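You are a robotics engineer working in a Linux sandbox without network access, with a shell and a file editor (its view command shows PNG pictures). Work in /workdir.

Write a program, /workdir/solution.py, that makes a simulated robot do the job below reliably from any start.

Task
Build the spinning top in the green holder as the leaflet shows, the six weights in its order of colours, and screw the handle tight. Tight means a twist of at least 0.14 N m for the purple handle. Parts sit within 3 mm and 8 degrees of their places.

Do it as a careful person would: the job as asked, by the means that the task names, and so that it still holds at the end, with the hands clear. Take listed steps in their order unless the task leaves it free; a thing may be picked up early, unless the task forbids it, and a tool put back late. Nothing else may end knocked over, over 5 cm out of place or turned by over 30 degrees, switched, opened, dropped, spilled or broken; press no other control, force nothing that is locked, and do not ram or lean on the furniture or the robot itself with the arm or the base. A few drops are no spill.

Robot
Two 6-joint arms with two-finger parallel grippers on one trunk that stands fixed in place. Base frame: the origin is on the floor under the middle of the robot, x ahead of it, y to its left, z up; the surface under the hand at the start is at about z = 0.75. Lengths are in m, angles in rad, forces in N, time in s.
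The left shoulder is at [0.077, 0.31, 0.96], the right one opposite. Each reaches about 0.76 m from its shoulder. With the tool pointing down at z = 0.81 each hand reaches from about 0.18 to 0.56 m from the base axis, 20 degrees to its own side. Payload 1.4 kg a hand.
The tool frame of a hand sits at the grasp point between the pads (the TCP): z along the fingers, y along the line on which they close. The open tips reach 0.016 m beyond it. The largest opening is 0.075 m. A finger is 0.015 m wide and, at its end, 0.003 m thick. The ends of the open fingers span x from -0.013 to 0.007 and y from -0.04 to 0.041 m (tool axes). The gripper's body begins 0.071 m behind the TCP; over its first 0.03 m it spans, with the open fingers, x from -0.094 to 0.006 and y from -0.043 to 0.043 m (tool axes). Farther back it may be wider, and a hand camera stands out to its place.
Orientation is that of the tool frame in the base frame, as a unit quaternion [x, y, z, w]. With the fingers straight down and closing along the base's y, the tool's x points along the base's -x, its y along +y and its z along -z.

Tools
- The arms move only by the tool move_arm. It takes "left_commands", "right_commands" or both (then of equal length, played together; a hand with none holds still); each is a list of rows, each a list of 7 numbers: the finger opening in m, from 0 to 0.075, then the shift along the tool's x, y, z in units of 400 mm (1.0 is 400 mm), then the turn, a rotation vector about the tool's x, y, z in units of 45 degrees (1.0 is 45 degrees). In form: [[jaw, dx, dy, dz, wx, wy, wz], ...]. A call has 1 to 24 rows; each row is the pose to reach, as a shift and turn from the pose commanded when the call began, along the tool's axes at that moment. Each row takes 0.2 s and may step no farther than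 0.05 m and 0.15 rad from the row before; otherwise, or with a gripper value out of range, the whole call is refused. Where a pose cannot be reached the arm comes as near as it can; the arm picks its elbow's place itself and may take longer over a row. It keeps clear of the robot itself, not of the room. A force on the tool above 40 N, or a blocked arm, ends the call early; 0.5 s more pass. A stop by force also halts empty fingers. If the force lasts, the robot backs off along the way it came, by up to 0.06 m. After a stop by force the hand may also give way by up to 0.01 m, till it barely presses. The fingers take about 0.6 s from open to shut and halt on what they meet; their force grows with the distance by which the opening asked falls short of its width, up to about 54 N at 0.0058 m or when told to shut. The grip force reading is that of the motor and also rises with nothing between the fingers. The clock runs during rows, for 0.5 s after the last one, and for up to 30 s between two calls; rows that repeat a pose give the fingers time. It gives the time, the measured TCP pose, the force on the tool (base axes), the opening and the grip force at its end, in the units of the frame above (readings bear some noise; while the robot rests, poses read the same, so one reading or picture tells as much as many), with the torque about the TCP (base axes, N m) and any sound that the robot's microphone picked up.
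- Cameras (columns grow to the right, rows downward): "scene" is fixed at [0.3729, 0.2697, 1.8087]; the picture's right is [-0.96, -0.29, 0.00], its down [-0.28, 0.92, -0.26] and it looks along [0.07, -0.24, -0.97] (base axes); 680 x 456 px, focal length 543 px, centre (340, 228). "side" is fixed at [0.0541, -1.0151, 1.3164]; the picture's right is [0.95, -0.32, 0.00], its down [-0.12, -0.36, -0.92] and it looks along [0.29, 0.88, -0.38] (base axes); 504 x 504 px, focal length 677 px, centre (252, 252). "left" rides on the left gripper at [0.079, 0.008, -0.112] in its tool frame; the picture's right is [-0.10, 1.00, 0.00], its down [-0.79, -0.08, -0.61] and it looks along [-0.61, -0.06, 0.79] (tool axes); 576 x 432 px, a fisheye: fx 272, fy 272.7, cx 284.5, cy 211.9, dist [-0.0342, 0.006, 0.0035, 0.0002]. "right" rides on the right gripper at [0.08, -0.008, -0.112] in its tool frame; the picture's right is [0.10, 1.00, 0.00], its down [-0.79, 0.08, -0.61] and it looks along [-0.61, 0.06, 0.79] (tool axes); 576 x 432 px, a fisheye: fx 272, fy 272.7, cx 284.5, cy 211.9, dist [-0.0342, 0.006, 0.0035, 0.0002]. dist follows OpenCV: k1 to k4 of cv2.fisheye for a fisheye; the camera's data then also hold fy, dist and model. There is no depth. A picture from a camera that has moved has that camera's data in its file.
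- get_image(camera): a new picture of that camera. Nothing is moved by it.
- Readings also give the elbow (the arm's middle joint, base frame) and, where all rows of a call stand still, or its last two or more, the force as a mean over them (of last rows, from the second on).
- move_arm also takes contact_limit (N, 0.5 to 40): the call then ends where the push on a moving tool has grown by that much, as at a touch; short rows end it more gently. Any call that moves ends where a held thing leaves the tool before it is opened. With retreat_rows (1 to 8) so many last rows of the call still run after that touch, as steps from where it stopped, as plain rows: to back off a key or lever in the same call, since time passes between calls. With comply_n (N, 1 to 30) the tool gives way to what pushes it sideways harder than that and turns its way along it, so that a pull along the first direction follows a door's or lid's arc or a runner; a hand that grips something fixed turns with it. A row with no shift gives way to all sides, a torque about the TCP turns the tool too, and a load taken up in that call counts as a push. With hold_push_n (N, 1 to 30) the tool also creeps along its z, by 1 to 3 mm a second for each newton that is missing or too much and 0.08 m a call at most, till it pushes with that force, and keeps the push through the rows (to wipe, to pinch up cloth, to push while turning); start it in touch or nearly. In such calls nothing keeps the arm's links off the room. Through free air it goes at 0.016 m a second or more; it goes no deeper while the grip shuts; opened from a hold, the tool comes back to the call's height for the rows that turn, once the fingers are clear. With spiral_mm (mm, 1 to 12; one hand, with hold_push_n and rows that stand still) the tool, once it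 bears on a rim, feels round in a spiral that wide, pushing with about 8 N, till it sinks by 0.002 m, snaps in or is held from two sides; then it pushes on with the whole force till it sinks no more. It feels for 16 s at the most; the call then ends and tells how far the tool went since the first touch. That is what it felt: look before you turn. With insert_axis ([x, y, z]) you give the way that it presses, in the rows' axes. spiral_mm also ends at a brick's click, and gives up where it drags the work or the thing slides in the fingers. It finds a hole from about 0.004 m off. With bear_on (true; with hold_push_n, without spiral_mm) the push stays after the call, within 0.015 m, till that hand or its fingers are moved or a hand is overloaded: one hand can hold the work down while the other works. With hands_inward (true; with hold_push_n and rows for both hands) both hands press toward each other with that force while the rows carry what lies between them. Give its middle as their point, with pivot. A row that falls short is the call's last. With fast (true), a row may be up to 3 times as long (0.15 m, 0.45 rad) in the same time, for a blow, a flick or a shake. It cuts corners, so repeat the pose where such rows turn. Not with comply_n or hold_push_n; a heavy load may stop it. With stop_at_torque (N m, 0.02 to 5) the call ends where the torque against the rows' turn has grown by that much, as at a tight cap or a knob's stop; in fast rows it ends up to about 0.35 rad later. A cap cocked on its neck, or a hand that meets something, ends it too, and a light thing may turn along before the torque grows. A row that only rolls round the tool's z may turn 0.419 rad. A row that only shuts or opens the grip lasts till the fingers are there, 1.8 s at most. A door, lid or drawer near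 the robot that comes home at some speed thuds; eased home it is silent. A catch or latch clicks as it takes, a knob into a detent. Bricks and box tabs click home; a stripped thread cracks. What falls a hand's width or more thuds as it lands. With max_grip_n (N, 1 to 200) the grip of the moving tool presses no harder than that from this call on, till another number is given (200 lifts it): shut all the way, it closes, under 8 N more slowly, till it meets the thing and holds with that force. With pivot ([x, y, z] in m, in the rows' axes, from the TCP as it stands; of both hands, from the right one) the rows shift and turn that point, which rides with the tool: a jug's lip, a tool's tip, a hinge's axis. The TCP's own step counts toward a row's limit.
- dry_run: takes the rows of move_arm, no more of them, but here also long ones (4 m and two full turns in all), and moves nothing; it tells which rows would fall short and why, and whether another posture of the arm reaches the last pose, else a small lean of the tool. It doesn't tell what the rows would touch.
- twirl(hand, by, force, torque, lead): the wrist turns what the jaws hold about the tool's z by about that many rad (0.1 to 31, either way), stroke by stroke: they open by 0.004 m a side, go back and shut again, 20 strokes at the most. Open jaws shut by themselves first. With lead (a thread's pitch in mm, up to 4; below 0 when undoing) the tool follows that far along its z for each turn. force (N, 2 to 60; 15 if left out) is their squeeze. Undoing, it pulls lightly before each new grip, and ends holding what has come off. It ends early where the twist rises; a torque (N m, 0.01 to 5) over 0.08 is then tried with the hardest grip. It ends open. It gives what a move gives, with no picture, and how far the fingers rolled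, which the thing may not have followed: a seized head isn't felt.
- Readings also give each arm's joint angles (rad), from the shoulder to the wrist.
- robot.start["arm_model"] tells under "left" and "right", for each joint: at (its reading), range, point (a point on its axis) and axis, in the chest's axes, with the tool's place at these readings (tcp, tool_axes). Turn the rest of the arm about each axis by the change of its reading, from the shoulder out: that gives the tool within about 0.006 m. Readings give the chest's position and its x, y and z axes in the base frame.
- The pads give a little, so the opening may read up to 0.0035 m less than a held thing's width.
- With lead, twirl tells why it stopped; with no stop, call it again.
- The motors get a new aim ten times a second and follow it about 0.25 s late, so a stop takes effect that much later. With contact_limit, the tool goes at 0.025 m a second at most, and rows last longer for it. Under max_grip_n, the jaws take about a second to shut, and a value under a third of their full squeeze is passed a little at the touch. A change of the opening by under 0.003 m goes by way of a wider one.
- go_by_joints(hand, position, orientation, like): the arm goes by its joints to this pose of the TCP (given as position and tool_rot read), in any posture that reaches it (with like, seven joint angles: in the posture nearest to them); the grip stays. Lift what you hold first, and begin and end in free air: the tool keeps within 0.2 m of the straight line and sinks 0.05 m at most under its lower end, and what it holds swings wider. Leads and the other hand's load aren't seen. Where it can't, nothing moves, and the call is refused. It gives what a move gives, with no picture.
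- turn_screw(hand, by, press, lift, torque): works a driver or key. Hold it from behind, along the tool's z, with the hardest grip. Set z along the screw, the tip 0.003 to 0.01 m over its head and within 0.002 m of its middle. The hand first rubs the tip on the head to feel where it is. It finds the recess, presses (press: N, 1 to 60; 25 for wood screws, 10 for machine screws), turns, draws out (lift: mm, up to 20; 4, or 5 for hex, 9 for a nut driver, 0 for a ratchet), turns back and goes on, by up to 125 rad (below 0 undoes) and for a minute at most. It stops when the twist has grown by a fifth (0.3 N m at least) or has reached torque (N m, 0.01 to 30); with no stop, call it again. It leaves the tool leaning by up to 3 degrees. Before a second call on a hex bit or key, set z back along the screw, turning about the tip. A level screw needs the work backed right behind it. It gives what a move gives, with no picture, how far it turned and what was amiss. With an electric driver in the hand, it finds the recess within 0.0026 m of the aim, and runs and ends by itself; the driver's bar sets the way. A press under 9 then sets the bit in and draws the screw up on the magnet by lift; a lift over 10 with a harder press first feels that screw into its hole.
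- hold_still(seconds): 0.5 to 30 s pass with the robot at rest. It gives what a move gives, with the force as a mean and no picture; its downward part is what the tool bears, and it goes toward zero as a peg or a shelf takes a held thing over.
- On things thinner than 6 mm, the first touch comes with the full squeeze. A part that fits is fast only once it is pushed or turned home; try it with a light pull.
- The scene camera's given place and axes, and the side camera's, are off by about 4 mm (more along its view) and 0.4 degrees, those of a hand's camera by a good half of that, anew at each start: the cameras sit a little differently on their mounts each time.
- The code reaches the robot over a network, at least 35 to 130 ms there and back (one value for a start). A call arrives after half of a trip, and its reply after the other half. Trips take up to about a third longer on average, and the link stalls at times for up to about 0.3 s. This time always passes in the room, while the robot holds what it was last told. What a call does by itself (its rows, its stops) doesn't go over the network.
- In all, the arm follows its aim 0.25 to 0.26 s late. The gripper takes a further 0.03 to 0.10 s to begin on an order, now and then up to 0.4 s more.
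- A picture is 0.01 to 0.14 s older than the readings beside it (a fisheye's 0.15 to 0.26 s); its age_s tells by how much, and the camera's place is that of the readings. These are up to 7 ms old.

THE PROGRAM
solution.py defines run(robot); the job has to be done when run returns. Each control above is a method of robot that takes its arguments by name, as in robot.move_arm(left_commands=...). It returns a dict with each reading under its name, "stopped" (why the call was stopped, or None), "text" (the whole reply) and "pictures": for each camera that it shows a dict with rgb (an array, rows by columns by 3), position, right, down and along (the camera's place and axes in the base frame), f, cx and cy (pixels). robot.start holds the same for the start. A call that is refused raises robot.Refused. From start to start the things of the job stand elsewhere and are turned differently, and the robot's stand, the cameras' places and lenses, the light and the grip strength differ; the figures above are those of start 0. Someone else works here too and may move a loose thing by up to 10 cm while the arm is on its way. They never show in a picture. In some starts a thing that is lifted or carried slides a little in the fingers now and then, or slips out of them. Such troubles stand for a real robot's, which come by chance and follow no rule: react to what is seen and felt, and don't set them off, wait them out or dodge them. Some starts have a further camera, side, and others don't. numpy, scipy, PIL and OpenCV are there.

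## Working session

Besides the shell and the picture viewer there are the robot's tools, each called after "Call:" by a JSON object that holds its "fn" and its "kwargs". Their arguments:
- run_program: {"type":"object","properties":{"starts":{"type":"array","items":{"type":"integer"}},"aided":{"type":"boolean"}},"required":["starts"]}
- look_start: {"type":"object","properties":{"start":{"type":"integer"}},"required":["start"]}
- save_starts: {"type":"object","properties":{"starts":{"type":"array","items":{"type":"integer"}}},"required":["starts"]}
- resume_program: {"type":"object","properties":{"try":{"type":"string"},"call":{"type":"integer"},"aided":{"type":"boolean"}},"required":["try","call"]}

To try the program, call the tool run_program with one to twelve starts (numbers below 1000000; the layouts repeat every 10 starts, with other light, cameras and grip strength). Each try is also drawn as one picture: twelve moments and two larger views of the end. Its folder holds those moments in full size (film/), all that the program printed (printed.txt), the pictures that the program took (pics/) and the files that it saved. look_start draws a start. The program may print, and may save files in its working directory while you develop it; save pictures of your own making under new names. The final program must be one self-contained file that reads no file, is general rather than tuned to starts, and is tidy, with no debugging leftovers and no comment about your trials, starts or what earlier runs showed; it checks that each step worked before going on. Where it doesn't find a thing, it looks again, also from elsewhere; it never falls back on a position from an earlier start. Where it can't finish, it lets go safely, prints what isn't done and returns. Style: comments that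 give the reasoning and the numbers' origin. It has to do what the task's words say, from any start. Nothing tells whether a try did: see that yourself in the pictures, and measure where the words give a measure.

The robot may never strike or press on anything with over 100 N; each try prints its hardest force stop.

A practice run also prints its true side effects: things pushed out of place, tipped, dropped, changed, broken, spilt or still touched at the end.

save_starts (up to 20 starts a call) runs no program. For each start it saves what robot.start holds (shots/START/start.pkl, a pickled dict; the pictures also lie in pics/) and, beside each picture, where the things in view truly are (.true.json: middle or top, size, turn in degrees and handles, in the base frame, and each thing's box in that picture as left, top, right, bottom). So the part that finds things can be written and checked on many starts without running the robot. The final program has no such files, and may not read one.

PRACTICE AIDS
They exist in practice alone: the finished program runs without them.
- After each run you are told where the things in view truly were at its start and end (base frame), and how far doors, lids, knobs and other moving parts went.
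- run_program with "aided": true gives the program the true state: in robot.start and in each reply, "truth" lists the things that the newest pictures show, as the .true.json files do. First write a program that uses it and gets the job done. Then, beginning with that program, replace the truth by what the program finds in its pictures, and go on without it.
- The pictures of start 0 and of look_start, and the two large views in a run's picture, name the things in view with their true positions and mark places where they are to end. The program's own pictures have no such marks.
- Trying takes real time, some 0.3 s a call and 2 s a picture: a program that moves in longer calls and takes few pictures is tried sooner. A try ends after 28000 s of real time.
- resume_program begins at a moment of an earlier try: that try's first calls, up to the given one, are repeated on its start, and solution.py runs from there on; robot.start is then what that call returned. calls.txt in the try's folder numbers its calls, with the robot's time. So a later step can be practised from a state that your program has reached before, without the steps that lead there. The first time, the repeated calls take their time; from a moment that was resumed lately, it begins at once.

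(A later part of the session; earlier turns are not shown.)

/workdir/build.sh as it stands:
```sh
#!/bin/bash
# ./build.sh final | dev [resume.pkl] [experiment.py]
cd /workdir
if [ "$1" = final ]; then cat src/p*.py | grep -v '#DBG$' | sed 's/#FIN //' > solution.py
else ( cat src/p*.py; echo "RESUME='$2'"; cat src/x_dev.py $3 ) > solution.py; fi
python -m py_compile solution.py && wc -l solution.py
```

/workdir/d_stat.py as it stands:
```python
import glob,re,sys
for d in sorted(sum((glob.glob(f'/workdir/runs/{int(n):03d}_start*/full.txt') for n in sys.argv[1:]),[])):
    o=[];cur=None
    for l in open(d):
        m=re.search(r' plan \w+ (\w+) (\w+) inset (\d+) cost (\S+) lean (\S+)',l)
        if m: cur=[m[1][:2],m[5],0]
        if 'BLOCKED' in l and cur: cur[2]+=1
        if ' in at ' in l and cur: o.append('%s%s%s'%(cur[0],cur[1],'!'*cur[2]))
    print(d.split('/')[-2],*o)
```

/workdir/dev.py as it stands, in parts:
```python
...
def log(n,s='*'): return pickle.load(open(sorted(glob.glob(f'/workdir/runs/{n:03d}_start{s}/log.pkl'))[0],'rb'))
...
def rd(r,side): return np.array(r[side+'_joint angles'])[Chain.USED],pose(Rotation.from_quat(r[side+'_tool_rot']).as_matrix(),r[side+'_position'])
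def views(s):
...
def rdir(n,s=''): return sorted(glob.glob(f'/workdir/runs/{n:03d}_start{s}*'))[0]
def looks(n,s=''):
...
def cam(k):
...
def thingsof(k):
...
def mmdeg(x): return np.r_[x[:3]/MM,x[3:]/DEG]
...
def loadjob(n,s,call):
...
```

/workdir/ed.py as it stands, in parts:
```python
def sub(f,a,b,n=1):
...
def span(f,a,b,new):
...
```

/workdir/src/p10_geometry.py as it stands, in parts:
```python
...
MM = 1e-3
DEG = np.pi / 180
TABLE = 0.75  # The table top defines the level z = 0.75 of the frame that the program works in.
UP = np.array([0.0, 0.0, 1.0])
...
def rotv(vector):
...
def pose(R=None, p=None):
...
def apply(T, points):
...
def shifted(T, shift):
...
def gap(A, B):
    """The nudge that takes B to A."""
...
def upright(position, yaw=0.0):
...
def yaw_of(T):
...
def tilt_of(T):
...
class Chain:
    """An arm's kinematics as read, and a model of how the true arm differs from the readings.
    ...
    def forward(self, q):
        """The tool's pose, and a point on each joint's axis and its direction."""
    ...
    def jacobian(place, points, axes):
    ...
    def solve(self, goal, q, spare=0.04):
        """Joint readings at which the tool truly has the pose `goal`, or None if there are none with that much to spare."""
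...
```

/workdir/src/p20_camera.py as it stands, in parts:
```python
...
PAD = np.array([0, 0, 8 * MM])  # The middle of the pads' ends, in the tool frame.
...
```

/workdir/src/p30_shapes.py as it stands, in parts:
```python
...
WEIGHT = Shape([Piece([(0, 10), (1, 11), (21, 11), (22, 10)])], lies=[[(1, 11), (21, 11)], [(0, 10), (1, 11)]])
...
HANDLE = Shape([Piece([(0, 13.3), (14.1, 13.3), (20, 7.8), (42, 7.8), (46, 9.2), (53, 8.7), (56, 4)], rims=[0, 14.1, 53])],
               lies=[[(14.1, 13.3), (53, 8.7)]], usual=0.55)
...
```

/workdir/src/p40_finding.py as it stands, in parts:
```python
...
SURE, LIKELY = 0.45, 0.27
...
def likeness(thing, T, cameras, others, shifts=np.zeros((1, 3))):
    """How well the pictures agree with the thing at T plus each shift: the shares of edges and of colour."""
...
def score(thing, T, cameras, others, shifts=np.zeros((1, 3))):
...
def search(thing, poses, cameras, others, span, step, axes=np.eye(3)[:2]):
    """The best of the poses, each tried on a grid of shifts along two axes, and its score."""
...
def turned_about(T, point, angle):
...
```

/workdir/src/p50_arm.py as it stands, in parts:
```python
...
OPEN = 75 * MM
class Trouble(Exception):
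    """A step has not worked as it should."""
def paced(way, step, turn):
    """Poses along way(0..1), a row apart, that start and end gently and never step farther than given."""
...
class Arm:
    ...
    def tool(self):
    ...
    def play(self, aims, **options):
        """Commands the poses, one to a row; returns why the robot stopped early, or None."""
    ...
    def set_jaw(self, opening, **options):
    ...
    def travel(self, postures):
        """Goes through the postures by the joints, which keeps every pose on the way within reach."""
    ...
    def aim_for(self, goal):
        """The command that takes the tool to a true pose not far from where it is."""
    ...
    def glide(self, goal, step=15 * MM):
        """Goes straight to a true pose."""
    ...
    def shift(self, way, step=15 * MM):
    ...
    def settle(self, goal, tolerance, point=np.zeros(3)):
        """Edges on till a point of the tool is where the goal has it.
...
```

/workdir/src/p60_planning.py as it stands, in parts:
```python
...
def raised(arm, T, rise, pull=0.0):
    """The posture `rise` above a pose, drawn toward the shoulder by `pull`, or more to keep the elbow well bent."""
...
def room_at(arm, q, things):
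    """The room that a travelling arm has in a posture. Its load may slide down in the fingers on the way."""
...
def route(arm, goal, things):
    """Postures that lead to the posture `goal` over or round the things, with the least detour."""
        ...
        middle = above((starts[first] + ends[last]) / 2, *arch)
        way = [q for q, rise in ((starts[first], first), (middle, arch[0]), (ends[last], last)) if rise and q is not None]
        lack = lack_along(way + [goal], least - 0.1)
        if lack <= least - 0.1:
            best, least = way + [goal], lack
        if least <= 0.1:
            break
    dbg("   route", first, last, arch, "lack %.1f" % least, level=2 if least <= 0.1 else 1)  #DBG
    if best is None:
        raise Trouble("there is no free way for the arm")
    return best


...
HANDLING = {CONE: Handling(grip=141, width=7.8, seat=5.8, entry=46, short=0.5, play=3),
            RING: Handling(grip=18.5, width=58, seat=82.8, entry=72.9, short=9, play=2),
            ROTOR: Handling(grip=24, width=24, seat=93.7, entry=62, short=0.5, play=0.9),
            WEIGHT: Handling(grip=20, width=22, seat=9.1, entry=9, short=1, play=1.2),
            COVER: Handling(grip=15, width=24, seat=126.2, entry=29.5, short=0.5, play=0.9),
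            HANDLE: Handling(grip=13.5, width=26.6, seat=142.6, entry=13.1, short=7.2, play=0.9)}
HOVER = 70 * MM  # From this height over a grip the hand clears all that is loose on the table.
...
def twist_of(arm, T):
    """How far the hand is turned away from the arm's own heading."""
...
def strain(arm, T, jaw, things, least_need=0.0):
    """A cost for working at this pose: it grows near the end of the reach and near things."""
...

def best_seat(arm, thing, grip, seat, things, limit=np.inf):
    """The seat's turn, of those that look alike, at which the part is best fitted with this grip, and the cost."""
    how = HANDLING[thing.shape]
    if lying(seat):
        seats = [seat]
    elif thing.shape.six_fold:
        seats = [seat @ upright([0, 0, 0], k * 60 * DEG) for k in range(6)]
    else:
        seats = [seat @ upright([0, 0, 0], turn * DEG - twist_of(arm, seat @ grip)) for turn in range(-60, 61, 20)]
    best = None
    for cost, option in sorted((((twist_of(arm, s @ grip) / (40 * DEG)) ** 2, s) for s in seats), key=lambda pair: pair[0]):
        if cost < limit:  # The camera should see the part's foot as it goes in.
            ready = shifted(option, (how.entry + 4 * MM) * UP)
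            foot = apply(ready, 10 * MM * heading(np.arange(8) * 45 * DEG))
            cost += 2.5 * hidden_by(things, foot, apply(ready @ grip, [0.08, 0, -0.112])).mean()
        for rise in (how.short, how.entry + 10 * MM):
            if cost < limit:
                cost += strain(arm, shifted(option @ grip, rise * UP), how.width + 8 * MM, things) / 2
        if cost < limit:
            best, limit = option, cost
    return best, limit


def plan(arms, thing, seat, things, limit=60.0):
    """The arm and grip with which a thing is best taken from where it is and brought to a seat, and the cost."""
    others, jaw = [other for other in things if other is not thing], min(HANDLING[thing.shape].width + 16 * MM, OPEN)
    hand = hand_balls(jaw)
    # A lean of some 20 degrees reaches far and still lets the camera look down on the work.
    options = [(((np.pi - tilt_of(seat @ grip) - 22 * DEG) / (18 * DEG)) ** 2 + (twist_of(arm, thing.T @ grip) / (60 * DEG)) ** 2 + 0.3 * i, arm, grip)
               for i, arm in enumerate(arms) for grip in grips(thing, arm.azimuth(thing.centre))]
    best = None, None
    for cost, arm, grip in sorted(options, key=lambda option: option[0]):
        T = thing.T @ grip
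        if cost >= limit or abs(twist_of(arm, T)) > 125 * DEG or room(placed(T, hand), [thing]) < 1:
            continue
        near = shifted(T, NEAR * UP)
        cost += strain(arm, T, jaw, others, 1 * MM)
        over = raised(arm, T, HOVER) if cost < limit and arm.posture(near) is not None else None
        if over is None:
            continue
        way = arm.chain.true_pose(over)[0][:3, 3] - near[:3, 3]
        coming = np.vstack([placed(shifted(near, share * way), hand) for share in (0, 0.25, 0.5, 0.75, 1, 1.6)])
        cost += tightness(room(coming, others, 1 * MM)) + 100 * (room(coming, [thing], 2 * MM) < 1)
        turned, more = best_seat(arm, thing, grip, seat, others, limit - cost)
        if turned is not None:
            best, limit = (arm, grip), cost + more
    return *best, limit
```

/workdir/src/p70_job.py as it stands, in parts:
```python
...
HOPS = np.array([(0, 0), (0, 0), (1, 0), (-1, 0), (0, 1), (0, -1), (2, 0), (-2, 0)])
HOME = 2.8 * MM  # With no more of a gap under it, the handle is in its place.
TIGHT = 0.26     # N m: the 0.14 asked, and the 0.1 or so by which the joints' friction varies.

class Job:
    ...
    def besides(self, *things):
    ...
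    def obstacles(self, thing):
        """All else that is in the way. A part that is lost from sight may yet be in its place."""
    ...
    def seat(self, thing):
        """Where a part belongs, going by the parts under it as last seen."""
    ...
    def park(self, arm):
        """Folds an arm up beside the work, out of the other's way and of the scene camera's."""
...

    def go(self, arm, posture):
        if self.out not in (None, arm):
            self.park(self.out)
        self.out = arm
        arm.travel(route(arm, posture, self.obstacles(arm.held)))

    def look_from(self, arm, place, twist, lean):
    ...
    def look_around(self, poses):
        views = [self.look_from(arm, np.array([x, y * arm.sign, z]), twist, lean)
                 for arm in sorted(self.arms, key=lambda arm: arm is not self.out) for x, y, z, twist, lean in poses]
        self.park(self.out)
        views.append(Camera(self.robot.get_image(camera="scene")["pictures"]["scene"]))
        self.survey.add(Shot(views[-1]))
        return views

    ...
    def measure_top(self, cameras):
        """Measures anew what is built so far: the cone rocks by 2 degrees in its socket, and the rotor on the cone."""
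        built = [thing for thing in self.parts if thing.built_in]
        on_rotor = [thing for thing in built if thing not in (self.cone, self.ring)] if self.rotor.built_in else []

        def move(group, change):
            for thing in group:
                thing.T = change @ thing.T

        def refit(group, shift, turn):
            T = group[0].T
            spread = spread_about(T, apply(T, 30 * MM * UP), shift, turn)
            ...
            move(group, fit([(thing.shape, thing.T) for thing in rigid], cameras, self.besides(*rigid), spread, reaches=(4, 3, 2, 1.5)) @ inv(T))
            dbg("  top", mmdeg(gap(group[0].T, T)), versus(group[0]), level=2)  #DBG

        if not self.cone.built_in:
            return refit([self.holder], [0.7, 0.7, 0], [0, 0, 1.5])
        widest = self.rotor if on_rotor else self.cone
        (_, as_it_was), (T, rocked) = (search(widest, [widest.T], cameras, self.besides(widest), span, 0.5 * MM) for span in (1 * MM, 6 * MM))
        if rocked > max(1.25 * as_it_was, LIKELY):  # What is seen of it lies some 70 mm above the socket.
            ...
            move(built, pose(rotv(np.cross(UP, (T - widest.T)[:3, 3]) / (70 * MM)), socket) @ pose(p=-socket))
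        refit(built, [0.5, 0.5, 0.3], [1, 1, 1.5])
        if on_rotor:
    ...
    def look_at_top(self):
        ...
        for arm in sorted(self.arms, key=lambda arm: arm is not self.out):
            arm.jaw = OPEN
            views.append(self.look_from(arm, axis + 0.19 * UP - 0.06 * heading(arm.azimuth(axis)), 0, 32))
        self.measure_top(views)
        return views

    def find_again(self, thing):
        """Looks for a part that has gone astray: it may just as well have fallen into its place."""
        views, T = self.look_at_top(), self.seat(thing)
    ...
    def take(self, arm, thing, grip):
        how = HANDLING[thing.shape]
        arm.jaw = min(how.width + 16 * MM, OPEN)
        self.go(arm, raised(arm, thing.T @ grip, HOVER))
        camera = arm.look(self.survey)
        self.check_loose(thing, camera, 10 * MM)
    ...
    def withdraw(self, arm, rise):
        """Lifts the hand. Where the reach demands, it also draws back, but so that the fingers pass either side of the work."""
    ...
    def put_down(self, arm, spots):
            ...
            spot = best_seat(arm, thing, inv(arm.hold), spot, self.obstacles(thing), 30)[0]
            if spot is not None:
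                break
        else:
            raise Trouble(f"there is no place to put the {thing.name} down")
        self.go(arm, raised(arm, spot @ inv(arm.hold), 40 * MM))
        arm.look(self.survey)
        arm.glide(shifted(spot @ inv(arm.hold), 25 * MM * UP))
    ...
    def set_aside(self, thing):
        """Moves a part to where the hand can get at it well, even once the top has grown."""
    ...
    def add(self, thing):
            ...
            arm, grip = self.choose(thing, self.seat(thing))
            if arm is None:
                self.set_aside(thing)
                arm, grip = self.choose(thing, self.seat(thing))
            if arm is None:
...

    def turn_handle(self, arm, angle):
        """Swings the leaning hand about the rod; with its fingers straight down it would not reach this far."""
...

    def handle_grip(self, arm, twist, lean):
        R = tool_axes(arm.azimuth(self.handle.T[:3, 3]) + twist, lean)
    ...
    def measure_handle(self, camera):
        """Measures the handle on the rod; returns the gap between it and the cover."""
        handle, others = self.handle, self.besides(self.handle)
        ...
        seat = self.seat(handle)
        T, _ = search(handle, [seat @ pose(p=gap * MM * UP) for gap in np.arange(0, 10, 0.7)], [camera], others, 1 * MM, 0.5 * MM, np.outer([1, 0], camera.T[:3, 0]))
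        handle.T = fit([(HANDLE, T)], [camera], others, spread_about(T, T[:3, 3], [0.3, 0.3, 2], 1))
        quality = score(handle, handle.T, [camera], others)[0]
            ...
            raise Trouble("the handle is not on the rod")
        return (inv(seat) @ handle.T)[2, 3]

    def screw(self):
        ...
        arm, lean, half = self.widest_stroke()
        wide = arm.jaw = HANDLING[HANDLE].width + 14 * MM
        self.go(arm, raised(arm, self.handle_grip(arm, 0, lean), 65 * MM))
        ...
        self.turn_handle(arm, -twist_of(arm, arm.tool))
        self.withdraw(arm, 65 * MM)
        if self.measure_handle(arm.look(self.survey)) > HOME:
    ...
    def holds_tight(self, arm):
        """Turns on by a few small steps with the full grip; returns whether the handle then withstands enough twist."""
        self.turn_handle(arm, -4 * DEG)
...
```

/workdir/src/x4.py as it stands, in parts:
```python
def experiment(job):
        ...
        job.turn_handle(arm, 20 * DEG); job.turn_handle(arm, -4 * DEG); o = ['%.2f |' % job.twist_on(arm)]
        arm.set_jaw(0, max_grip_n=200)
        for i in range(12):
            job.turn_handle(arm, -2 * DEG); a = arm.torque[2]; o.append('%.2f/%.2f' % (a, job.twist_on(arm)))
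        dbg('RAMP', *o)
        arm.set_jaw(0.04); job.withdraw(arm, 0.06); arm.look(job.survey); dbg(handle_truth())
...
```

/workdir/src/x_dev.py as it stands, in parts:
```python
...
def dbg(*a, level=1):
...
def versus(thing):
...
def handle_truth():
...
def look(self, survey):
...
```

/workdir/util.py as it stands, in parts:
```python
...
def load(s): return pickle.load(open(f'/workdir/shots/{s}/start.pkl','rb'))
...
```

View /workdir/v/a.png

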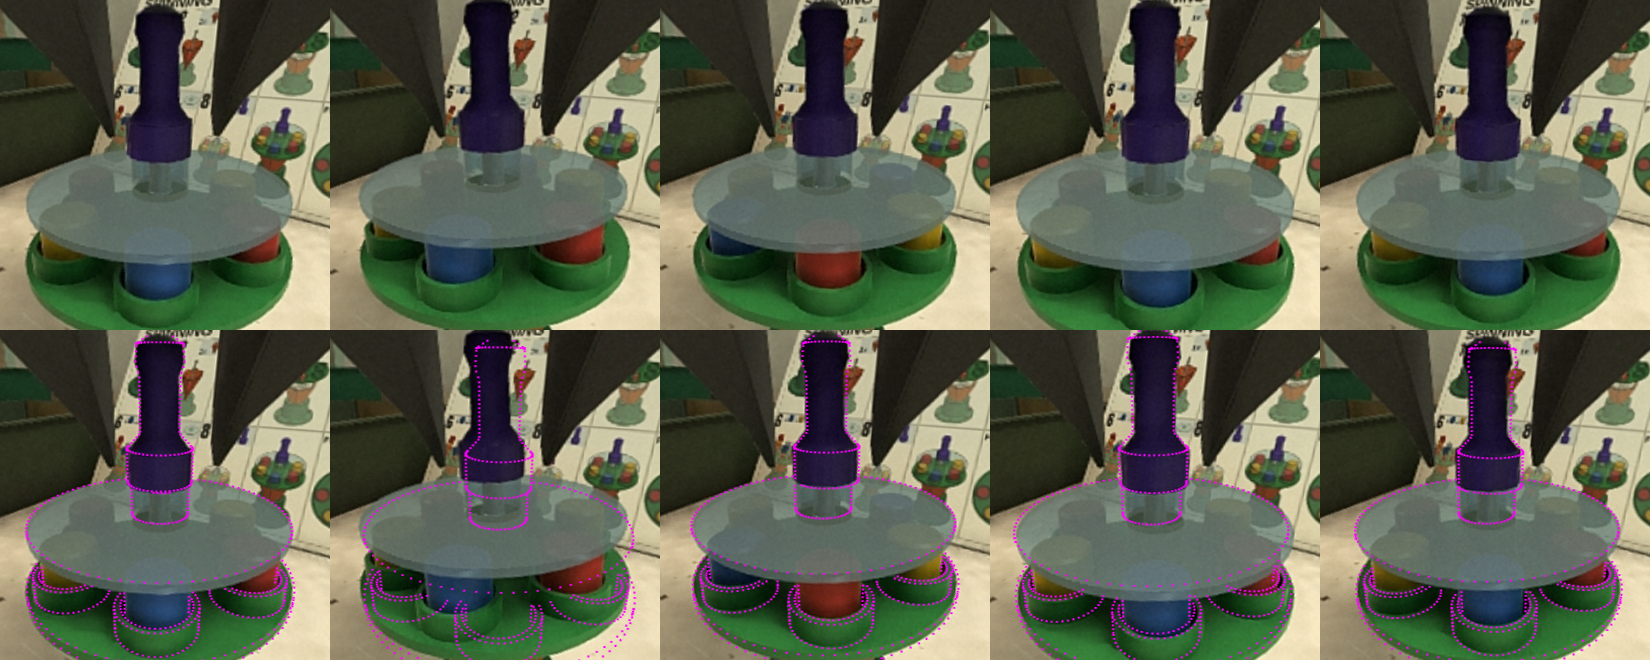

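```bash
cd /workdir
cat > e1.py <<'E'
from dev import *
K,L=looks(22,'42')
for c in (586,695,716,728,732,744):
    k=K[c];cm=cam(k);th=thingsof(k);h=th[3];o=[t for t in th if t is not h]
    print(c,likeness(h,h.T,[cm],o),tilt_of(h.T)/DEG,tilt_of(th[2].T)/DEG,tilt_of(th[1].T)/DEG,(inv(th[2].T)@h.T)[:3,3]/MM,(inv(th[2].T)@th[1].T)[:3,3]/MM,search(h,[h.T],[cm],o,4*MM,.5*MM)[1])
E
python e1.py | cut -c1-250; cat src/p10_geometry.py | sed -n 1,200p
```

```text
586 (array([0.45]), array([0.9512])) 0.5937669007049523 0.8484706980453655 0.38377159025603597 [ -0.1107   0.8481 143.3285] [ 0.6851 -0.2637 93.3968] 0.4961597093608906
695 (array([0.2687]), array([0.95])) 0.8288400100337374 0.7779708221768401 0.8498685066527989 [  1.5458   0.8649 141.822 ] [ 1.6841  0.6685 93.138 ] 0.4924275763923427
716 (array([0.3513]), array([0.95])) 0.2792341264131421 0.902119884552389 0.7227081810684246 [ -0.089    1.6787 142.7984] [ 1.7203  0.7567 93.109 ] 0.5351765956278479
728 (array([0.0419]), array([0.9512])) 1.5702777837889081 1.5702777837889081 0.2859962353935268 [ -0.    0.  142.6] [ 1.2834  0.7921 93.0872] 0.6548917833428358
732 (array([0.0931]), array([0.95])) 0.8457580509364645 1.1906575169409568 0.8131277036644722 [  1.9844   1.0854 141.5852] [ 1.2775  0.693  93.0712] 0.45067238424064
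744 (array([0.0276]), array([0.9268])) 1.8023676000022415 1.8023676000022415 0.3270223662543737 [  0.    0.  142.6] [ 1.4271  0.8118 93.0268] 0.5865762117717721
from contextlib import suppress
from functools import cache, cached_property
from types import SimpleNamespace

import cv2
import numpy as np
from numpy.linalg import inv
from scipy import ndimage
from scipy.spatial.transform import Rotation

MM = 1e-3
DEG = np.pi / 180
TABLE = 0.75  # The table top defines the level z = 0.75 of the frame that the program works in.
UP = np.array([0.0, 0.0, 1.0])


# ---------------------------------------------------------------- geometry

def rotv(vector):
    return cv2.Rodrigues(np.asarray(vector, float))[0]


def logr(R):
    return Rotation.from_matrix(R).as_rotvec()


def unit(v):
    return v / (np.linalg.norm(v, axis=-1, keepdims=True) + 1e-12)


def wrap(angle, period=2 * np.pi):
    return (angle + period / 2) % period - period / 2


def heading(angle):
    return np.stack([np.cos(angle), np.sin(angle), 0 * angle], -1)


def pose(R=None, p=None):
    T = np.eye(4)
    if R is not None:
        T[:3, :3] = R
    if p is not None:
        T[:3, 3] = p
    return T


def apply(T, points):
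    return np.asarray(points, float) @ T[:3, :3].T + T[:3, 3]


def shifted(T, shift):
    return pose(T[:3, :3], T[:3, 3] + shift)


def nudged(T, x):
    """T shifted by x[:3] and turned about its own origin by x[3:], both in the outer axes."""
    return pose(rotv(x[3:]) @ T[:3, :3], T[:3, 3] + x[:3])


def gap(A, B):
    """The nudge that takes B to A."""
    return np.r_[A[:3, 3] - B[:3, 3], logr(A[:3, :3] @ B[:3, :3].T)]


def upright(position, yaw=0.0):
    return pose(rotv(yaw * UP), position)


def yaw_of(T):
    return np.arctan2(T[1, 0] - T[0, 1], T[0, 0] + T[1, 1])


def tilt_of(T):
    return np.arccos(np.clip(T[2, 2], -1, 1))


def lying(T):
    return tilt_of(T) > 40 * DEG


def tool_axes(yaw, lean=0.0):
    """Fingers down and closing level, then swung out by `lean` toward the heading `yaw`."""
    return rotv(yaw * UP) @ rotv([0, -lean, 0]) @ np.diag([-1.0, 1.0, -1.0])


class Chain:
    """An arm's kinematics as read, and a model of how the true arm differs from the readings.

    The 22 numbers of `flaw` are: six joint offsets, the give of the four loaded joints under
    gravity, a nudge of the arm's foot and a nudge of the camera on its mount.
    """

    USED = [0, 1, 3, 4, 5, 6]  # The third of the seven listed joints has no range.
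    SPREAD = np.r_[np.array([0.7, 0.7, 0.7, 4, 3, 4]) * DEG,  # "2 to 6 degrees", mostly in the wrist
                   np.array([0.05, 0.1, 0.4, 0.7]) * DEG,     # per N m
                   [25 * MM] * 3, [0.3 * DEG, 1.0 * DEG, 0.2 * DEG],
                   [2.5 * MM] * 3, [0.25 * DEG] * 3]          # "a good half" of 4 mm and 0.4 degrees

    def __init__(self, model, chest_position, chest_axes):
        chest = np.array(chest_axes, float).T
        self.at = np.array(model["at"])[self.USED]
        self.range = np.array(model["range"])[self.USED]
        self.point = np.array(model["point"])[self.USED] @ chest.T + chest_position
        self.axis = unit(np.array(model["axis"])[self.USED] @ chest.T)
        axes = Rotation.from_matrix(chest @ np.array(model["tool_axes"]).T).as_matrix()
        self.tool = pose(axes, chest @ model["tcp"] + chest_position)
        self.flaw = np.zeros(22)
        # Whatever the single flaws are, together they leave the TCP only some millimetres off.
        slope = self.true_pose(self.at, self.tool)[1][:3]
        self.prior = np.diag(self.SPREAD ** -2.0) + slope.T @ slope / (10 * MM) ** 2

    def forward(self, q):
        """The tool's pose, and a point on each joint's axis and its direction."""
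        R, t = np.eye(3), np.zeros(3)
        points, axes = np.empty((6, 3)), np.empty((6, 3))
        for i in range(6):
            points[i], axes[i] = R @ self.point[i] + t, R @ self.axis[i]
            R = R @ rotv(self.axis[i] * (q[i] - self.at[i]))
            t = points[i] - R @ self.point[i]
        return pose(R, t) @ self.tool, points, axes

    @staticmethod
    def jacobian(place, points, axes):
        arm = place - points
        a, b = [1, 2, 0], [2, 0, 1]
        return np.vstack([(axes[:, a] * arm[:, b] - axes[:, b] * arm[:, a]).T, axes.T])

    @staticmethod
    def gravity(T, points, axes):
        """Gravity's torque on joints 2 to 5. The masses (kg) are guesses: the fitted give scales them."""
        middles = np.array([(points[1] + points[2]) / 2, (points[2] + points[3]) / 2, points[4],
                            apply(T, [-0.044, 0, -0.1])])
        weights = 9.8 * np.triu(np.tile([1.4, 1.0, 0.8, 0.9], (4, 1)))
        lever = weights @ middles - weights.sum(1)[:, None] * points[1:5]
        return lever[:, 0] * axes[1:5, 1] - lever[:, 1] * axes[1:5, 0]

    def true_pose(self, q, read=None, mount=None):
        """Where the tool (or, with its mount, the camera) truly is, and the slope of that by the flaws."""
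        T, points, axes = self.forward(q)
        load = self.gravity(T, points, axes)
        bent, points, axes = self.forward(q + self.flaw[:6] + np.r_[0, self.flaw[6:10] * load, 0])
        if read is not None:  # The pose is read more finely than the joint angles.
            bent = bent @ inv(T) @ read
        R = rotv(self.flaw[13:16])
        foot = pose(R, self.point[0] - R @ self.point[0] + self.flaw[10:13])
        true = foot @ bent
        slope = np.zeros((6, 22))
        if mount is not None:
            slope[:3, 16:19] = slope[3:, 19:22] = true[:3, :3]
            true = true @ nudged(mount, self.flaw[16:])
        slope[:, :6] = self.jacobian(true[:3, 3], apply(foot, points), axes @ R.T)
        slope[:, 6:10] = slope[:, 1:5] * load
        slope[:3, 10:13] = np.eye(3)
        slope[:, 13:16] = self.jacobian(true[:3, 3], self.point[:1], np.eye(3))
        return true, slope

    def solve(self, goal, q, spare=0.04):
        """Joint readings at which the tool truly has the pose `goal`, or None if there are none with that much to spare."""
        R = rotv(self.flaw[13:16])
        goal = inv(pose(R, self.point[0] - R @ self.point[0] + self.flaw[10:13])) @ goal
        # Both the read and the true angle must stay in range.
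        low = self.range[:, 0] + np.maximum(self.flaw[:6], 0) + spare
        high = self.range[:, 1] + np.minimum(self.flaw[:6], 0) - spare
        low[2] = 0.48 + 3 * spare  # At 0.24 rad the elbow is straight; near there the arm shakes and the force reads wild.
        q = np.clip(q + self.flaw[:6], low, high)
        for _ in range(40):
            T, points, axes = self.forward(q)
            miss = np.r_[goal[:3, 3] - T[:3, 3], 0.2 * cv2.Rodrigues(goal[:3, :3] @ T[:3, :3].T)[0].ravel()]
            if miss @ miss < (0.05 * MM) ** 2:
                return q - self.flaw[:6] - np.r_[0, self.flaw[6:10] * self.gravity(T, points, axes), 0]
            J = self.jacobian(T[:3, 3], points, axes)
            J[3:] *= 0.2
            step = np.linalg.solve(J.T @ J + (1e-6 + 0.05 * miss @ miss) * np.eye(6), J.T @ miss)
            before, q = q, np.clip(q + step * min(1, 0.5 / np.abs(step).max()), low, high)
            if np.abs(q - before).max() < 2e-5:
                break
        return None
```

```bash
cd /workdir && cat > e1.py <<'E'
from dev import *
rows=[]
for n,ss in((21,'30 33 34 37 39'),(22,'41 42 44 45 46 48')):
  for s in ss.split():
    loc={}
    for f in glob.glob(rdir(n,s)+'/cp*.pkl'):
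        job=loadjob(n,s,int(f.split('cp')[-1][:-4]))
        for a in job.arms:
            if a is not job.out: continue
            T,p,ax=a.chain.forward(a.q);J=Chain.jacobian(T[:3,3],p,ax)
            loc.setdefault(a.side,[]).append(np.r_[np.linalg.solve(J,gap(a.read,a.aim)),J.T@np.r_[a.force,a.torque]])
    for v in loc.values():
        if len(v)>2: rows+=list(np.array(v)-np.mean(v,0))
    print(s,job.arms[0].chain.flaw[6:10]/DEG,job.arms[1].chain.flaw[6:10]/DEG)
R=np.array(rows)
for i in range(6): print(i,'kp %.1f corr %.2f sd q %.2f deg tau %.2f'%(R[:,i]@R[:,6+i]/(R[:,i]@R[:,i]),np.corrcoef(R[:,i],R[:,6+i])[0,1],R[:,i].std()/DEG,R[:,6+i].std()))
E
python e1.py | cut -c1-250
```

```text
30 [0.0353 0.0248 0.3915 0.7194] [0.035  0.0791 0.2557 0.2161]
33 [ 0.0366 -0.0417  0.4195  0.4999] [0.044  0.0386 0.352  0.4536]
34 [0.0334 0.0234 0.3618 0.6404] [0.052  0.0395 0.2349 0.3554]
37 [0.0328 0.0195 0.354  0.7343] [0.0405 0.0442 0.5495 0.432 ]
39 [0.0216 0.0457 0.4345 0.5566] [ 0.0401 -0.0021  0.5159  0.8321]
41 [0.0316 0.0416 0.2821 0.8938] [ 0.0524 -0.0236  0.4504  0.5559]
42 [ 0.063  -0.042   0.3767  0.9244] [0.0371 0.011  0.3079 0.9228]
44 [0.0327 0.0148 0.3106 0.8798] [ 0.043  -0.0007  0.3236  0.2149]
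45 [ 0.0386 -0.0222  0.3512  0.9216] [ 0.0385 -0.0073  0.2792  0.0152]
46 [0.0445 0.0018 0.3558 0.8416] [0.0457 0.0603 0.2143 0.681 ]
48 [0.0398 0.0295 0.3517 0.2097] [0.0472 0.014  0.1893 0.3254]
0 kp -42.1 corr -0.23 sd q 0.07 deg tau 0.24
1 kp -1.3 corr -0.02 sd q 0.22 deg tau 0.31
2 kp 2.4 corr 0.03 sd q 0.38 deg tau 0.47
3 kp 8.7 corr 0.10 sd q 0.31 deg tau 0.45
4 kp 5.9 corr 0.17 sd q 0.14 deg tau 0.09
5 kp -0.1 corr -0.01 sd q 0.13 deg tau 0.05
```

```bash
cd /workdir && cat > e1.py <<'E'
from dev import *
import re
rows=[]
for n,ss in ((21,'30 34'),(22,'42 44 45 46 48')):
  for s in ss.split():
    job=loadjob(n,s,min(int(f.split('cp')[-1][:-4]) for f in glob.glob(rdir(n,s)+'/cp*.pkl')))
    L,K=pickle.load(open(rdir(n,s)+'/log.pkl','rb'));first=True
    for l in open(rdir(n,s)+'/full.txt'):
        m=re.match(r'(\d+)~ +lower lag (\S+)',l)
        if m and float(m[2])>3:
            c=int(m[1]);side=[k['side'] for k in K if k['call']<c][-1];a=job.arms[side=='right']
            r1=L[c-1][3];r0=[x[3] for x in L[:c-1] if x[1]!='get_image'][-1]
            (q0,T0),(q1,T1)=rd(r0,side),rd(r1,side)
            d=gap(T1,T0);d[2]=float(m[2])*MM
            T,p,ax=a.chain.forward(q1);J=Chain.jacobian(T[:3,3],p,ax)
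            w=lambda r:np.r_[r[side+'_force'],r[side+'_wrist_torque']]
            rows.append(np.r_[np.linalg.solve(J,d),J.T@(w(r1)-w(r0)),J.T@np.r_[UP,0,0,0]])
            if first: print(s,c,mmdeg(d).round(1),(rows[-1][:6]/DEG).round(2),rows[-1][6:12].round(2),rows[-1][12:].round(2));first=False
R=np.array(rows);print(len(R))
for i in range(6): print(i,'kp %.1f corr %.2f rms q %.2f deg tau %.2f'%(R[:,i]@R[:,6+i]/(R[:,i]@R[:,i]),np.corrcoef(R[:,i],R[:,6+i])[0,1],np.sqrt((R[:,i]**2).mean())/DEG,np.sqrt((R[:,6+i]**2).mean())))
E
python e1.py | cut -c1-250
```

```text
30 300 [ 1.5  2.6  6.   0.8 -0.8  0. ] [ 0.09 -0.34 -0.13 -0.64  0.05 -0.  ] [-0.77 -1.77  0.72  0.76  0.52 -0.2 ] [ 0.   -0.54 -0.4  -0.17  0.02  0.  ]
34 368 [ 2.5  3.7  5.3  0.7 -0.8 -0.2] [ 0.2   0.01 -0.56 -0.52  0.31  0.31] [-0.17 -1.31 -0.14  0.22 -0.01 -0.02] [ 0.   -0.5  -0.4  -0.16 -0.01  0.  ]
42 328 [ 1.2  0.9  6.3 -0.2 -0.5  0.1] [-0.12 -0.7  -0.13  0.26  0.08 -0.07] [-0.38 -5.27 -3.38 -0.89  0.09 -0.03] [ 0.   -0.49 -0.35 -0.11  0.   -0.  ]
44 194 [ 1.5  0.   6.2  0.4 -0.4  0.1] [-0.15 -0.57 -0.37  0.4  -0.17 -0.13] [-0.17 -6.32 -4.91 -1.68 -0.07  0.07] [ 0.   -0.47 -0.36 -0.13 -0.01  0.  ]
45 312 [ 4.   3.1  6.3  0.9 -1.4 -0.3] [ 0.07 -0.16 -0.2  -1.24  0.47  0.02] [-0.07 -0.98 -0.83 -0.37  0.07 -0.03] [ 0.   -0.54 -0.38 -0.15  0.03 -0.  ]
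46 214 [ 1.1  0.3  6.   0.3 -0.3  0.1] [-0.1  -0.5  -0.42  0.51 -0.16 -0.07] [ 0.02 -3.91 -1.89 -0.47 -0.09 -0.02] [ 0.   -0.51 -0.37 -0.14 -0.01  0.  ]
48 337 [ 4.2 -4.6  7.4 -1.3 -1.5 -0.6] [ 0.05 -0.15 -0.34 -1.41 -0.93  0.11] [-0.12 -2.62 -1.53 -0.29 -0.47  0.15] [ 0.   -0.44 -0.35 -0.13 -0.06 -0.01]
40
0 kp 11.6 corr 0.04 rms q 0.08 deg tau 0.49
1 kp 310.8 corr 0.39 rms q 0.43 deg tau 2.61
2 kp 227.5 corr 0.22 rms q 0.26 deg tau 1.83
3 kp 14.7 corr -0.18 rms q 0.87 deg tau 0.74
4 kp 27.0 corr 0.61 rms q 0.35 deg tau 0.27
5 kp 21.9 corr 0.42 rms q 0.11 deg tau 0.10
```

```bash
cd /workdir && cat ed.py && cp -r src src_bak_022 && cat > e1.py <<'E'
from ed import *
sub('p70','''    def go(self, arm, posture):
        if self.out not in (None, arm):
            self.park(self.out)
        self.out = arm
        arm.travel(route(arm, posture, self.obstacles(arm.held)))
''','''    def go(self, arm, posture, jaw=None):
        """Brings an arm out. It travels with the narrower of the two openings, lest opening fingers catch the rod."""
        if self.out not in (None, arm):
            self.park(self.out)
        self.out = arm
        if jaw and jaw < arm.jaw:
            arm.set_jaw(jaw)
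        arm.travel(route(arm, posture, self.obstacles(arm.held)))
        if jaw and jaw > arm.jaw:
            arm.set_jaw(jaw)
''')
sub('p70','''            arm.jaw = OPEN
            views.append(''','''            views.append(''')
sub('p70','''        arm.jaw = min(how.width + 16 * MM, OPEN)
        self.go(arm, raised(arm, thing.T @ grip, HOVER))
''','''        self.go(arm, raised(arm, thing.T @ grip, HOVER), min(how.width + 16 * MM, OPEN))
''')
span('p70','''        widest = self.rotor if on_rotor else self.cone
''','''        refit(built, [0.5, 0.5, 0.3]''','''        for thing in built[1:]:  # Each part has next to no play on the one under it, so errors must not add up.
            own = inv(self.seat(thing)) @ thing.T
            thing.T = self.seat(thing) @ upright(own[2, 3] * (thing is self.handle) * UP, yaw_of(own))
        widest = self.rotor if on_rotor else self.cone
        poses, others = [widest.T], self.besides(widest)
        as_it_was = search(widest, poses, cameras, others, 1 * MM, 0.5 * MM)[1]
        if self.handle.built_in and as_it_was < SURE:  # A hard twist can turn the cone, which then rides 5 mm up its socket.
            rises = np.array([0, 5 * MM]) - (self.cone.T - self.seat(self.cone))[2, 3]
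            poses = [widest.T @ upright(rise * UP, turn * DEG) for rise in rises for turn in range(-30, 30, 3)]
        found = [(*search(widest, [T], cameras, others, 6 * MM, 0.5 * MM), T) for T in poses]
        T, rocked, turned = max(found, key=lambda each: each[1])
        if rocked > max(1.25 * as_it_was, LIKELY):  # What is seen of it lies some 70 mm above the socket.
            socket = apply(self.cone.T, 30 * MM * UP)
            dbg("  rocked %.2f %.2f" % (as_it_was, rocked), mmdeg(gap(T, widest.T)))  #DBG
            move(built, pose(rotv(np.cross(UP, (T - turned)[:3, 3]) / (70 * MM)), socket) @ pose(p=-socket) @ turned @ inv(widest.T))
''')
sub('p70','''            dbg("  top", mmdeg(gap(group[0].T, T)), versus(group[0]), level=2)  #DBG''','''            dbg("  top %.2f" % score(group[0], group[0].T, cameras, self.besides(group[0]))[0], mmdeg(gap(group[0].T, T)), versus(group[0]), level=2)  #DBG''')
sub('p70','''        self.measure_top(views)
        return views
''','''        self.measure_top(views)
        if self.rotor.built_in and score(self.rotor, self.rotor.T, views, self.besides(self.rotor))[0] < 0.15:
            raise Trouble("the top does not stand upright in the holder")
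        return views
''')
sub('p70','''            if arm is None:
                self.set_aside(thing)
''','''            if arm is None or too_flat(thing, self.seat(thing) @ grip):
                self.set_aside(thing)
''')
sub('p70','''            if spot is not None:
                break
        else:
            raise Trouble(f"there is no place to put the {thing.name} down")
        self.go(arm, raised(arm, spot @ inv(arm.hold), 40 * MM))
''','''            over = None if spot is None else raised(arm, spot @ inv(arm.hold), 40 * MM)
            if over is not None and room_at(arm, over, self.obstacles(thing)) > 0.5:
                break
        else:
            raise Trouble(f"there is no place to put the {thing.name} down")
        self.go(arm, over)
''')
sub('p60','''    if best is None:
        raise Trouble("there is no free way for the arm")''','''    if best is None or tight[1][1] < -2:
        raise Trouble("there is no free way for the arm")''')
sub('p60','''def best_seat(''','''def too_flat(thing, tool):
    """Whether the camera looks so nearly level at a cup that it cannot tell if the small weight is before or behind it."""
    return thing.shape is WEIGHT and tool[2, 3] > TABLE + 0.1 and np.pi - tilt_of(tool) > 38 * DEG


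def best_seat(''')
sub('p60','''        cost += strain(arm, T, jaw, others, 1 * MM)
''','''        cost += strain(arm, T, jaw, others, 1 * MM) + 6 * too_flat(thing, seat @ grip)
''')
span('p70','''    def turn_handle(self, arm, angle):''','''    def handle_grip(''','''    def turn_handle(self, arm, angle, rise=0.0):
        """Swings the leaning hand about the rod; with its fingers straight down it would not reach this far."""
        T, axis = arm.tool, self.seat(self.handle)[:3, 3]
        way = (rise + 1.25 * MM * angle / (2 * np.pi)) * UP  # The pitch of an 8 mm thread.
        arm.play(paced(lambda share: arm.aim_for(shifted(turned_about(T, axis, share * angle), share * way)), 30 * MM, 0.13))

''')
span('p70','''        wide = arm.jaw = HANDLING[HANDLE].width + 14 * MM''','''        self.withdraw(arm, 65 * MM)''','''        wide = HANDLING[HANDLE].width + 14 * MM
        self.go(arm, raised(arm, self.handle_grip(arm, 0, lean), 65 * MM), wide)
        self.measure_handle(arm.look(self.survey))
        arm.glide(self.handle_grip(arm, 0, lean))
        self.turn_handle(arm, half)
        for _ in range(int(9 * np.pi / half)):  # The thread has some six turns.
            space = self.measure_handle(arm.look(self.survey))
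            arm.settle(self.handle_grip(arm, half, lean), 0.9 * MM, PAD)
            dbg("  stroke gap %.1f" % (space / MM), handle_truth(), level=2)  #DBG
            if space < HOME and self.holds_tight(arm):
                break
            # At 18 N the fingers slip round the handle before they can turn the cone or harm the thread.
            arm.set_jaw(0, max_grip_n=18)
            if space >= HOME:
                arm.shift(-PRESS * UP)
            self.turn_handle(arm, -half - twist_of(arm, arm.tool))
            dbg("   pushed", arm.force, "%.2f" % arm.torque[2], level=2)  #DBG
            arm.set_jaw(wide)
            self.turn_handle(arm, half - twist_of(arm, arm.tool), PRESS)
        else:
            raise Trouble("the handle does not get tight")
        arm.set_jaw(wide)
        self.turn_handle(arm, -twist_of(arm, arm.tool), PRESS)
''')
sub('p70','''        arm.set_jaw(0, max_grip_n=200)
        twist = 0.0
''','''        arm.set_jaw(0, max_grip_n=200)
        arm.shift(-PRESS * UP)
        twist = 0.0
''')
sub('p70','''        """Turns on by a few small steps with the full grip; returns''','''        """Grips hard, bears down and turns on by a few small steps; returns''')
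sub('p70','''TIGHT = 0.26 ''','''PRESS = 5 * MM   # Aimed this much too low, the hand bears down with some 7 N, which keeps the twisted cone in its socket.
TIGHT = 0.26 ''')
sub('p70','''HOME = 2.8 * MM  # With no more of a gap under it, the handle is in its place.''','''HOME = 2.8 * MM  # No higher than this over its seat, the handle is in its place.''')
sub('p70','''returns the gap between it and the cover."""''','''returns how high it is over where it is to end."""''')
sub('p70','''[camera], others, 1 * MM, 0.5 * MM, np.outer([1, 0], camera.T[:3, 0]))
        handle.T''','''[camera], others, 3 * MM, 0.5 * MM, np.outer([1, 0], camera.T[:3, 0]))
        handle.T''')
sub('p70','''        return (inv(seat) @ handle.T)[2, 3]
''','''        return (inv(seat) @ handle.T)[2, 3] + (self.cone.T - self.seat(self.cone))[2, 3]
''')
E
python e1.py && git diff --no-index --stat src_bak_022 src | tail -3; ./build.sh dev "" src/x4.py; grep -h "stroke gap" runs/022_start4[1456]/full.txt runs/021_start3[03479]/full.txt | grep -A0 "0.927" | awk '{print $4}' | tr '\n' ' '; grep -h "top \[" runs/022_start4[1456]/full.txt | grep z834 | awk 'NR%150==0' | cut -c1-100
```

```text
def sub(f,a,b,n=1):
    import glob
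    p=glob.glob('/workdir/src/'+f+'*')[0];s=open(p).read()
    assert s.count(a)>=1,('missing',a[:60]); assert n==0 or s.count(a)==n,('count',s.count(a),a[:60])
    open(p,'w').write(s.replace(a,b))
def span(f,a,b,new):
    import glob
    p=glob.glob('/workdir/src/'+f+'*')[0];s=open(p).read()
    i=s.index(a);j=s.index(b,i) if b else len(s)
    open(p,'w').write(s[:i]+new+s[j:])
2058 solution.py
0.8 0.2  0.6  1.2 0.9 0.6  1.3 0.9 0.7  1.1 0.6  0.3  1.6 1.2 0.6  2.5 2.1  1.4 0.8  3.2 3.1 2.9  1.8 1.2 343~  top [-0.8 0.5 0.3 0.2 0.2 -0.1] err(-1.6 4.9 0.3)z834 t0.3/0
533~  top [0.3 0.1 -0.1 0.3 -0.2 -0.2] err(5.4 1.9 -0.3)z834 t0.8/0bash: git: command not found
```

```bash
cd /workdir && python - <<'E'
from ed import *
sub('p70','''HOME = 2.8 * MM  # No higher than this over its seat, the handle is in its place.''','''HOME = 3.0 * MM  # No higher than this over its seat, the handle is in its place.''')
E
cat > d_top.py <<'E'
from dev import *
n,s=int(sys.argv[1]),sys.argv[2]
K,L=looks(n,s)
cp=max(int(f.split('cp')[-1][:-4]) for f in glob.glob(rdir(n,s)+'/cp*.pkl'));job=loadjob(n,s,cp)
o=[]
for c in sorted(K):
    if c<=cp: continue
    cm=cam(K[c]);t=time.time()
    try: g='%.1f'%(job.measure_handle(cm)/MM)
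    except Trouble as e: g='X';job.handle.built_in=True;job.handle.T=job.seat(job.handle)
    d={t['name']:t for t in K[c].truth}
    o.append('%d:%s/%.0f(%.2f %.2f)'%(c,g,d['purple handle']['centre'][2]*1e3-927,*(score(t,t.T,[cm],job.besides(t))[0] for t in(job.rotor,job.handle))))
print(s,*o)
E
python d_top.py 22 42 | cut -c1-1800; for s in 41 46; do python d_top.py 22 $s | cut -c1-700; done;  for s in 34 37; do python d_top.py 21 $s | cut -c1-700; done
```

```text
  rocked 0.38 0.51 [ 0.5  0.5 -0.   0.  -0.  -3. ]
  rocked 0.06 0.28 [  5.    0.5  -0.5   0.1   0.1 -12. ]
  rocked 0.21 0.42 [-2.4  2.   3.9  0.   0.   0. ]
  rocked 0.18 0.38 [-0.5 -5.   0.2 -0.  -0.1 -3. ]
  rocked 0.13 0.28 [-3.5 -0.5 -0.5 -0.1  0.1  9. ]
  rocked 0.15 0.38 [ 6.   1.  -0.2 -0.3  0.   6. ]
42 429:7.8/7(0.00 0.67) 433:8.0/7(0.59 0.53) 440:7.5/7(0.59 0.52) 451:7.0/6(0.58 0.52) 458:6.6/6(0.56 0.52) 466:6.3/5(0.57 0.53) 473:5.6/5(0.60 0.52) 481:5.3/4(0.60 0.50) 489:4.8/4(0.59 0.52) 495:4.4/3(0.59 0.51) 502:3.8/3(0.59 0.55) 513:3.1/2(0.59 0.53) 520:2.9/2(0.59 0.54) 532:2.4/2(0.59 0.53) 544:2.2/1(0.54 0.54) 558:1.6/1(0.56 0.54) 573:1.2/0(0.56 0.54) 586:0.7/0(0.57 0.54) 599:6.2/4(0.13 0.39) 603:3.4/4(0.52 0.56) 607:5.0/4(0.40 0.58) 611:5.0/4(0.00 0.69) 615:5.4/4(0.57 0.55) 629:5.0/4(0.58 0.56) 633:4.7/4(0.49 0.59) 637:4.9/4(0.42 0.63) 641:4.5/4(0.00 0.68) 645:5.1/4(0.60 0.53) 657:X/0(0.05 0.04) 661:X/0(0.06 0.11) 665:1.2/0(0.07 0.59) 669:0.8/0(0.00 0.70) 672:1.2/0(0.16 0.60) 676:0.7/0(0.06 0.61) 680:1.0/0(0.00 0.68) 683:2.9/0(0.33 0.56) 687:-0.1/0(0.45 0.61) 691:0.6/0(0.00 0.67) 695:0.6/0(0.57 0.52) 716:0.6/0(0.57 0.54) 720:0.1/0(0.47 0.59) 724:0.3/0(0.46 0.64) 728:0.4/0(0.00 0.68) 732:0.6/0(0.55 0.54) 736:0.1/0(0.53 0.61) 740:0.2/0(0.48 0.63) 744:0.5/0(0.00 0.66)
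41 467:8.0/7(0.00 0.73) 471:8.1/7(0.00 0.61) 479:7.7/7(0.00 0.60) 486:7.3/6(0.00 0.61) 494:6.7/6(0.00 0.58) 501:6.6/5(0.00 0.59) 510:6.0/5(0.00 0.59) 519:5.4/4(0.00 0.60) 526:5.0/4(0.00 0.58) 534:4.6/3(0.00 0.59) 542:4.1/3(0.00 0.59) 548:3.7/2(0.00 0.60) 555:3.0/2(0.00 0.59) 568:2.6/2(0.00 0.60) 581:2.1/1(0.00 0.59) 594:1.6/1(0.00 0.60) 607:1.3/0(0.00 0.59) 623:0.8/0(0.00 0.61) 638:7.3/5(0.00 0.55) 645:0.8/0(0.00 0.62) 657:0.6/0(0.00 0.73)
46 383:6.7/7(0.00 0.66) 387:7.4/7(0.00 0.62) 395:7.0/7(0.00 0.63) 404:6.6/6(0.00 0.61) 411:6.1/6(0.00 0.61) 417:5.7/5(0.00 0.63) 424:5.2/5(0.00 0.61) 434:4.8/4(0.00 0.61) 441:4.4/4(0.00 0.63) 449:3.9/3(0.00 0.61) 457:3.4/3(0.00 0.62) 465:3.0/2(0.00 0.62) 472:2.6/2(0.00 0.61) 479:2.3/2(0.00 0.63) 492:1.8/1(0.00 0.62) 505:1.3/1(0.00 0.61) 517:0.8/0(0.00 0.64) 529:0.2/0(0.00 0.63) 542:5.4/5(0.00 0.61) 550:0.2/0(0.00 0.63) 562:-0.5/0(0.00 0.67)
34 386:7.4/7(0.00 0.70) 390:7.8/7(0.34 0.56) 398:7.3/7(0.34 0.54) 405:7.0/6(0.34 0.56) 413:6.4/6(0.34 0.55) 421:5.9/5(0.51 0.54) 432:5.4/5(0.34 0.56) 444:5.1/4(0.50 0.55) 452:4.6/4(0.50 0.55) 460:4.0/3(0.50 0.53) 470:3.6/3(0.50 0.54) 478:3.3/3(0.53 0.55) 488:2.5/2(0.51 0.54) 498:2.3/2(0.51 0.56) 508:1.9/1(0.51 0.55) 516:1.3/1(0.50 0.53) 524:1.1/0(0.51 0.57) 531:0.4/0(0.50 0.55) 553:0.1/0(0.00 0.70)
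37 378:7.4/7(0.00 0.70) 382:7.9/7(0.00 0.68) 390:7.5/7(0.00 0.65) 398:7.2/6(0.00 0.64) 407:6.8/6(0.00 0.67) 416:6.3/5(0.00 0.65) 424:5.7/5(0.00 0.66) 433:5.3/4(0.00 0.63) 442:4.8/4(0.00 0.66) 451:4.3/3(0.00 0.67) 459:3.8/3(0.00 0.65) 468:3.4/3(0.00 0.68) 476:3.0/2(0.00 0.66) 485:2.7/2(0.00 0.66) 493:2.1/1(0.00 0.65) 500:1.5/1(0.00 0.67) 508:1.0/0(0.00 0.68) 516:0.6/0(0.00 0.66) 525:0.1/0(0.00 0.68) 545:0.3/0(0.00 0.69)
```

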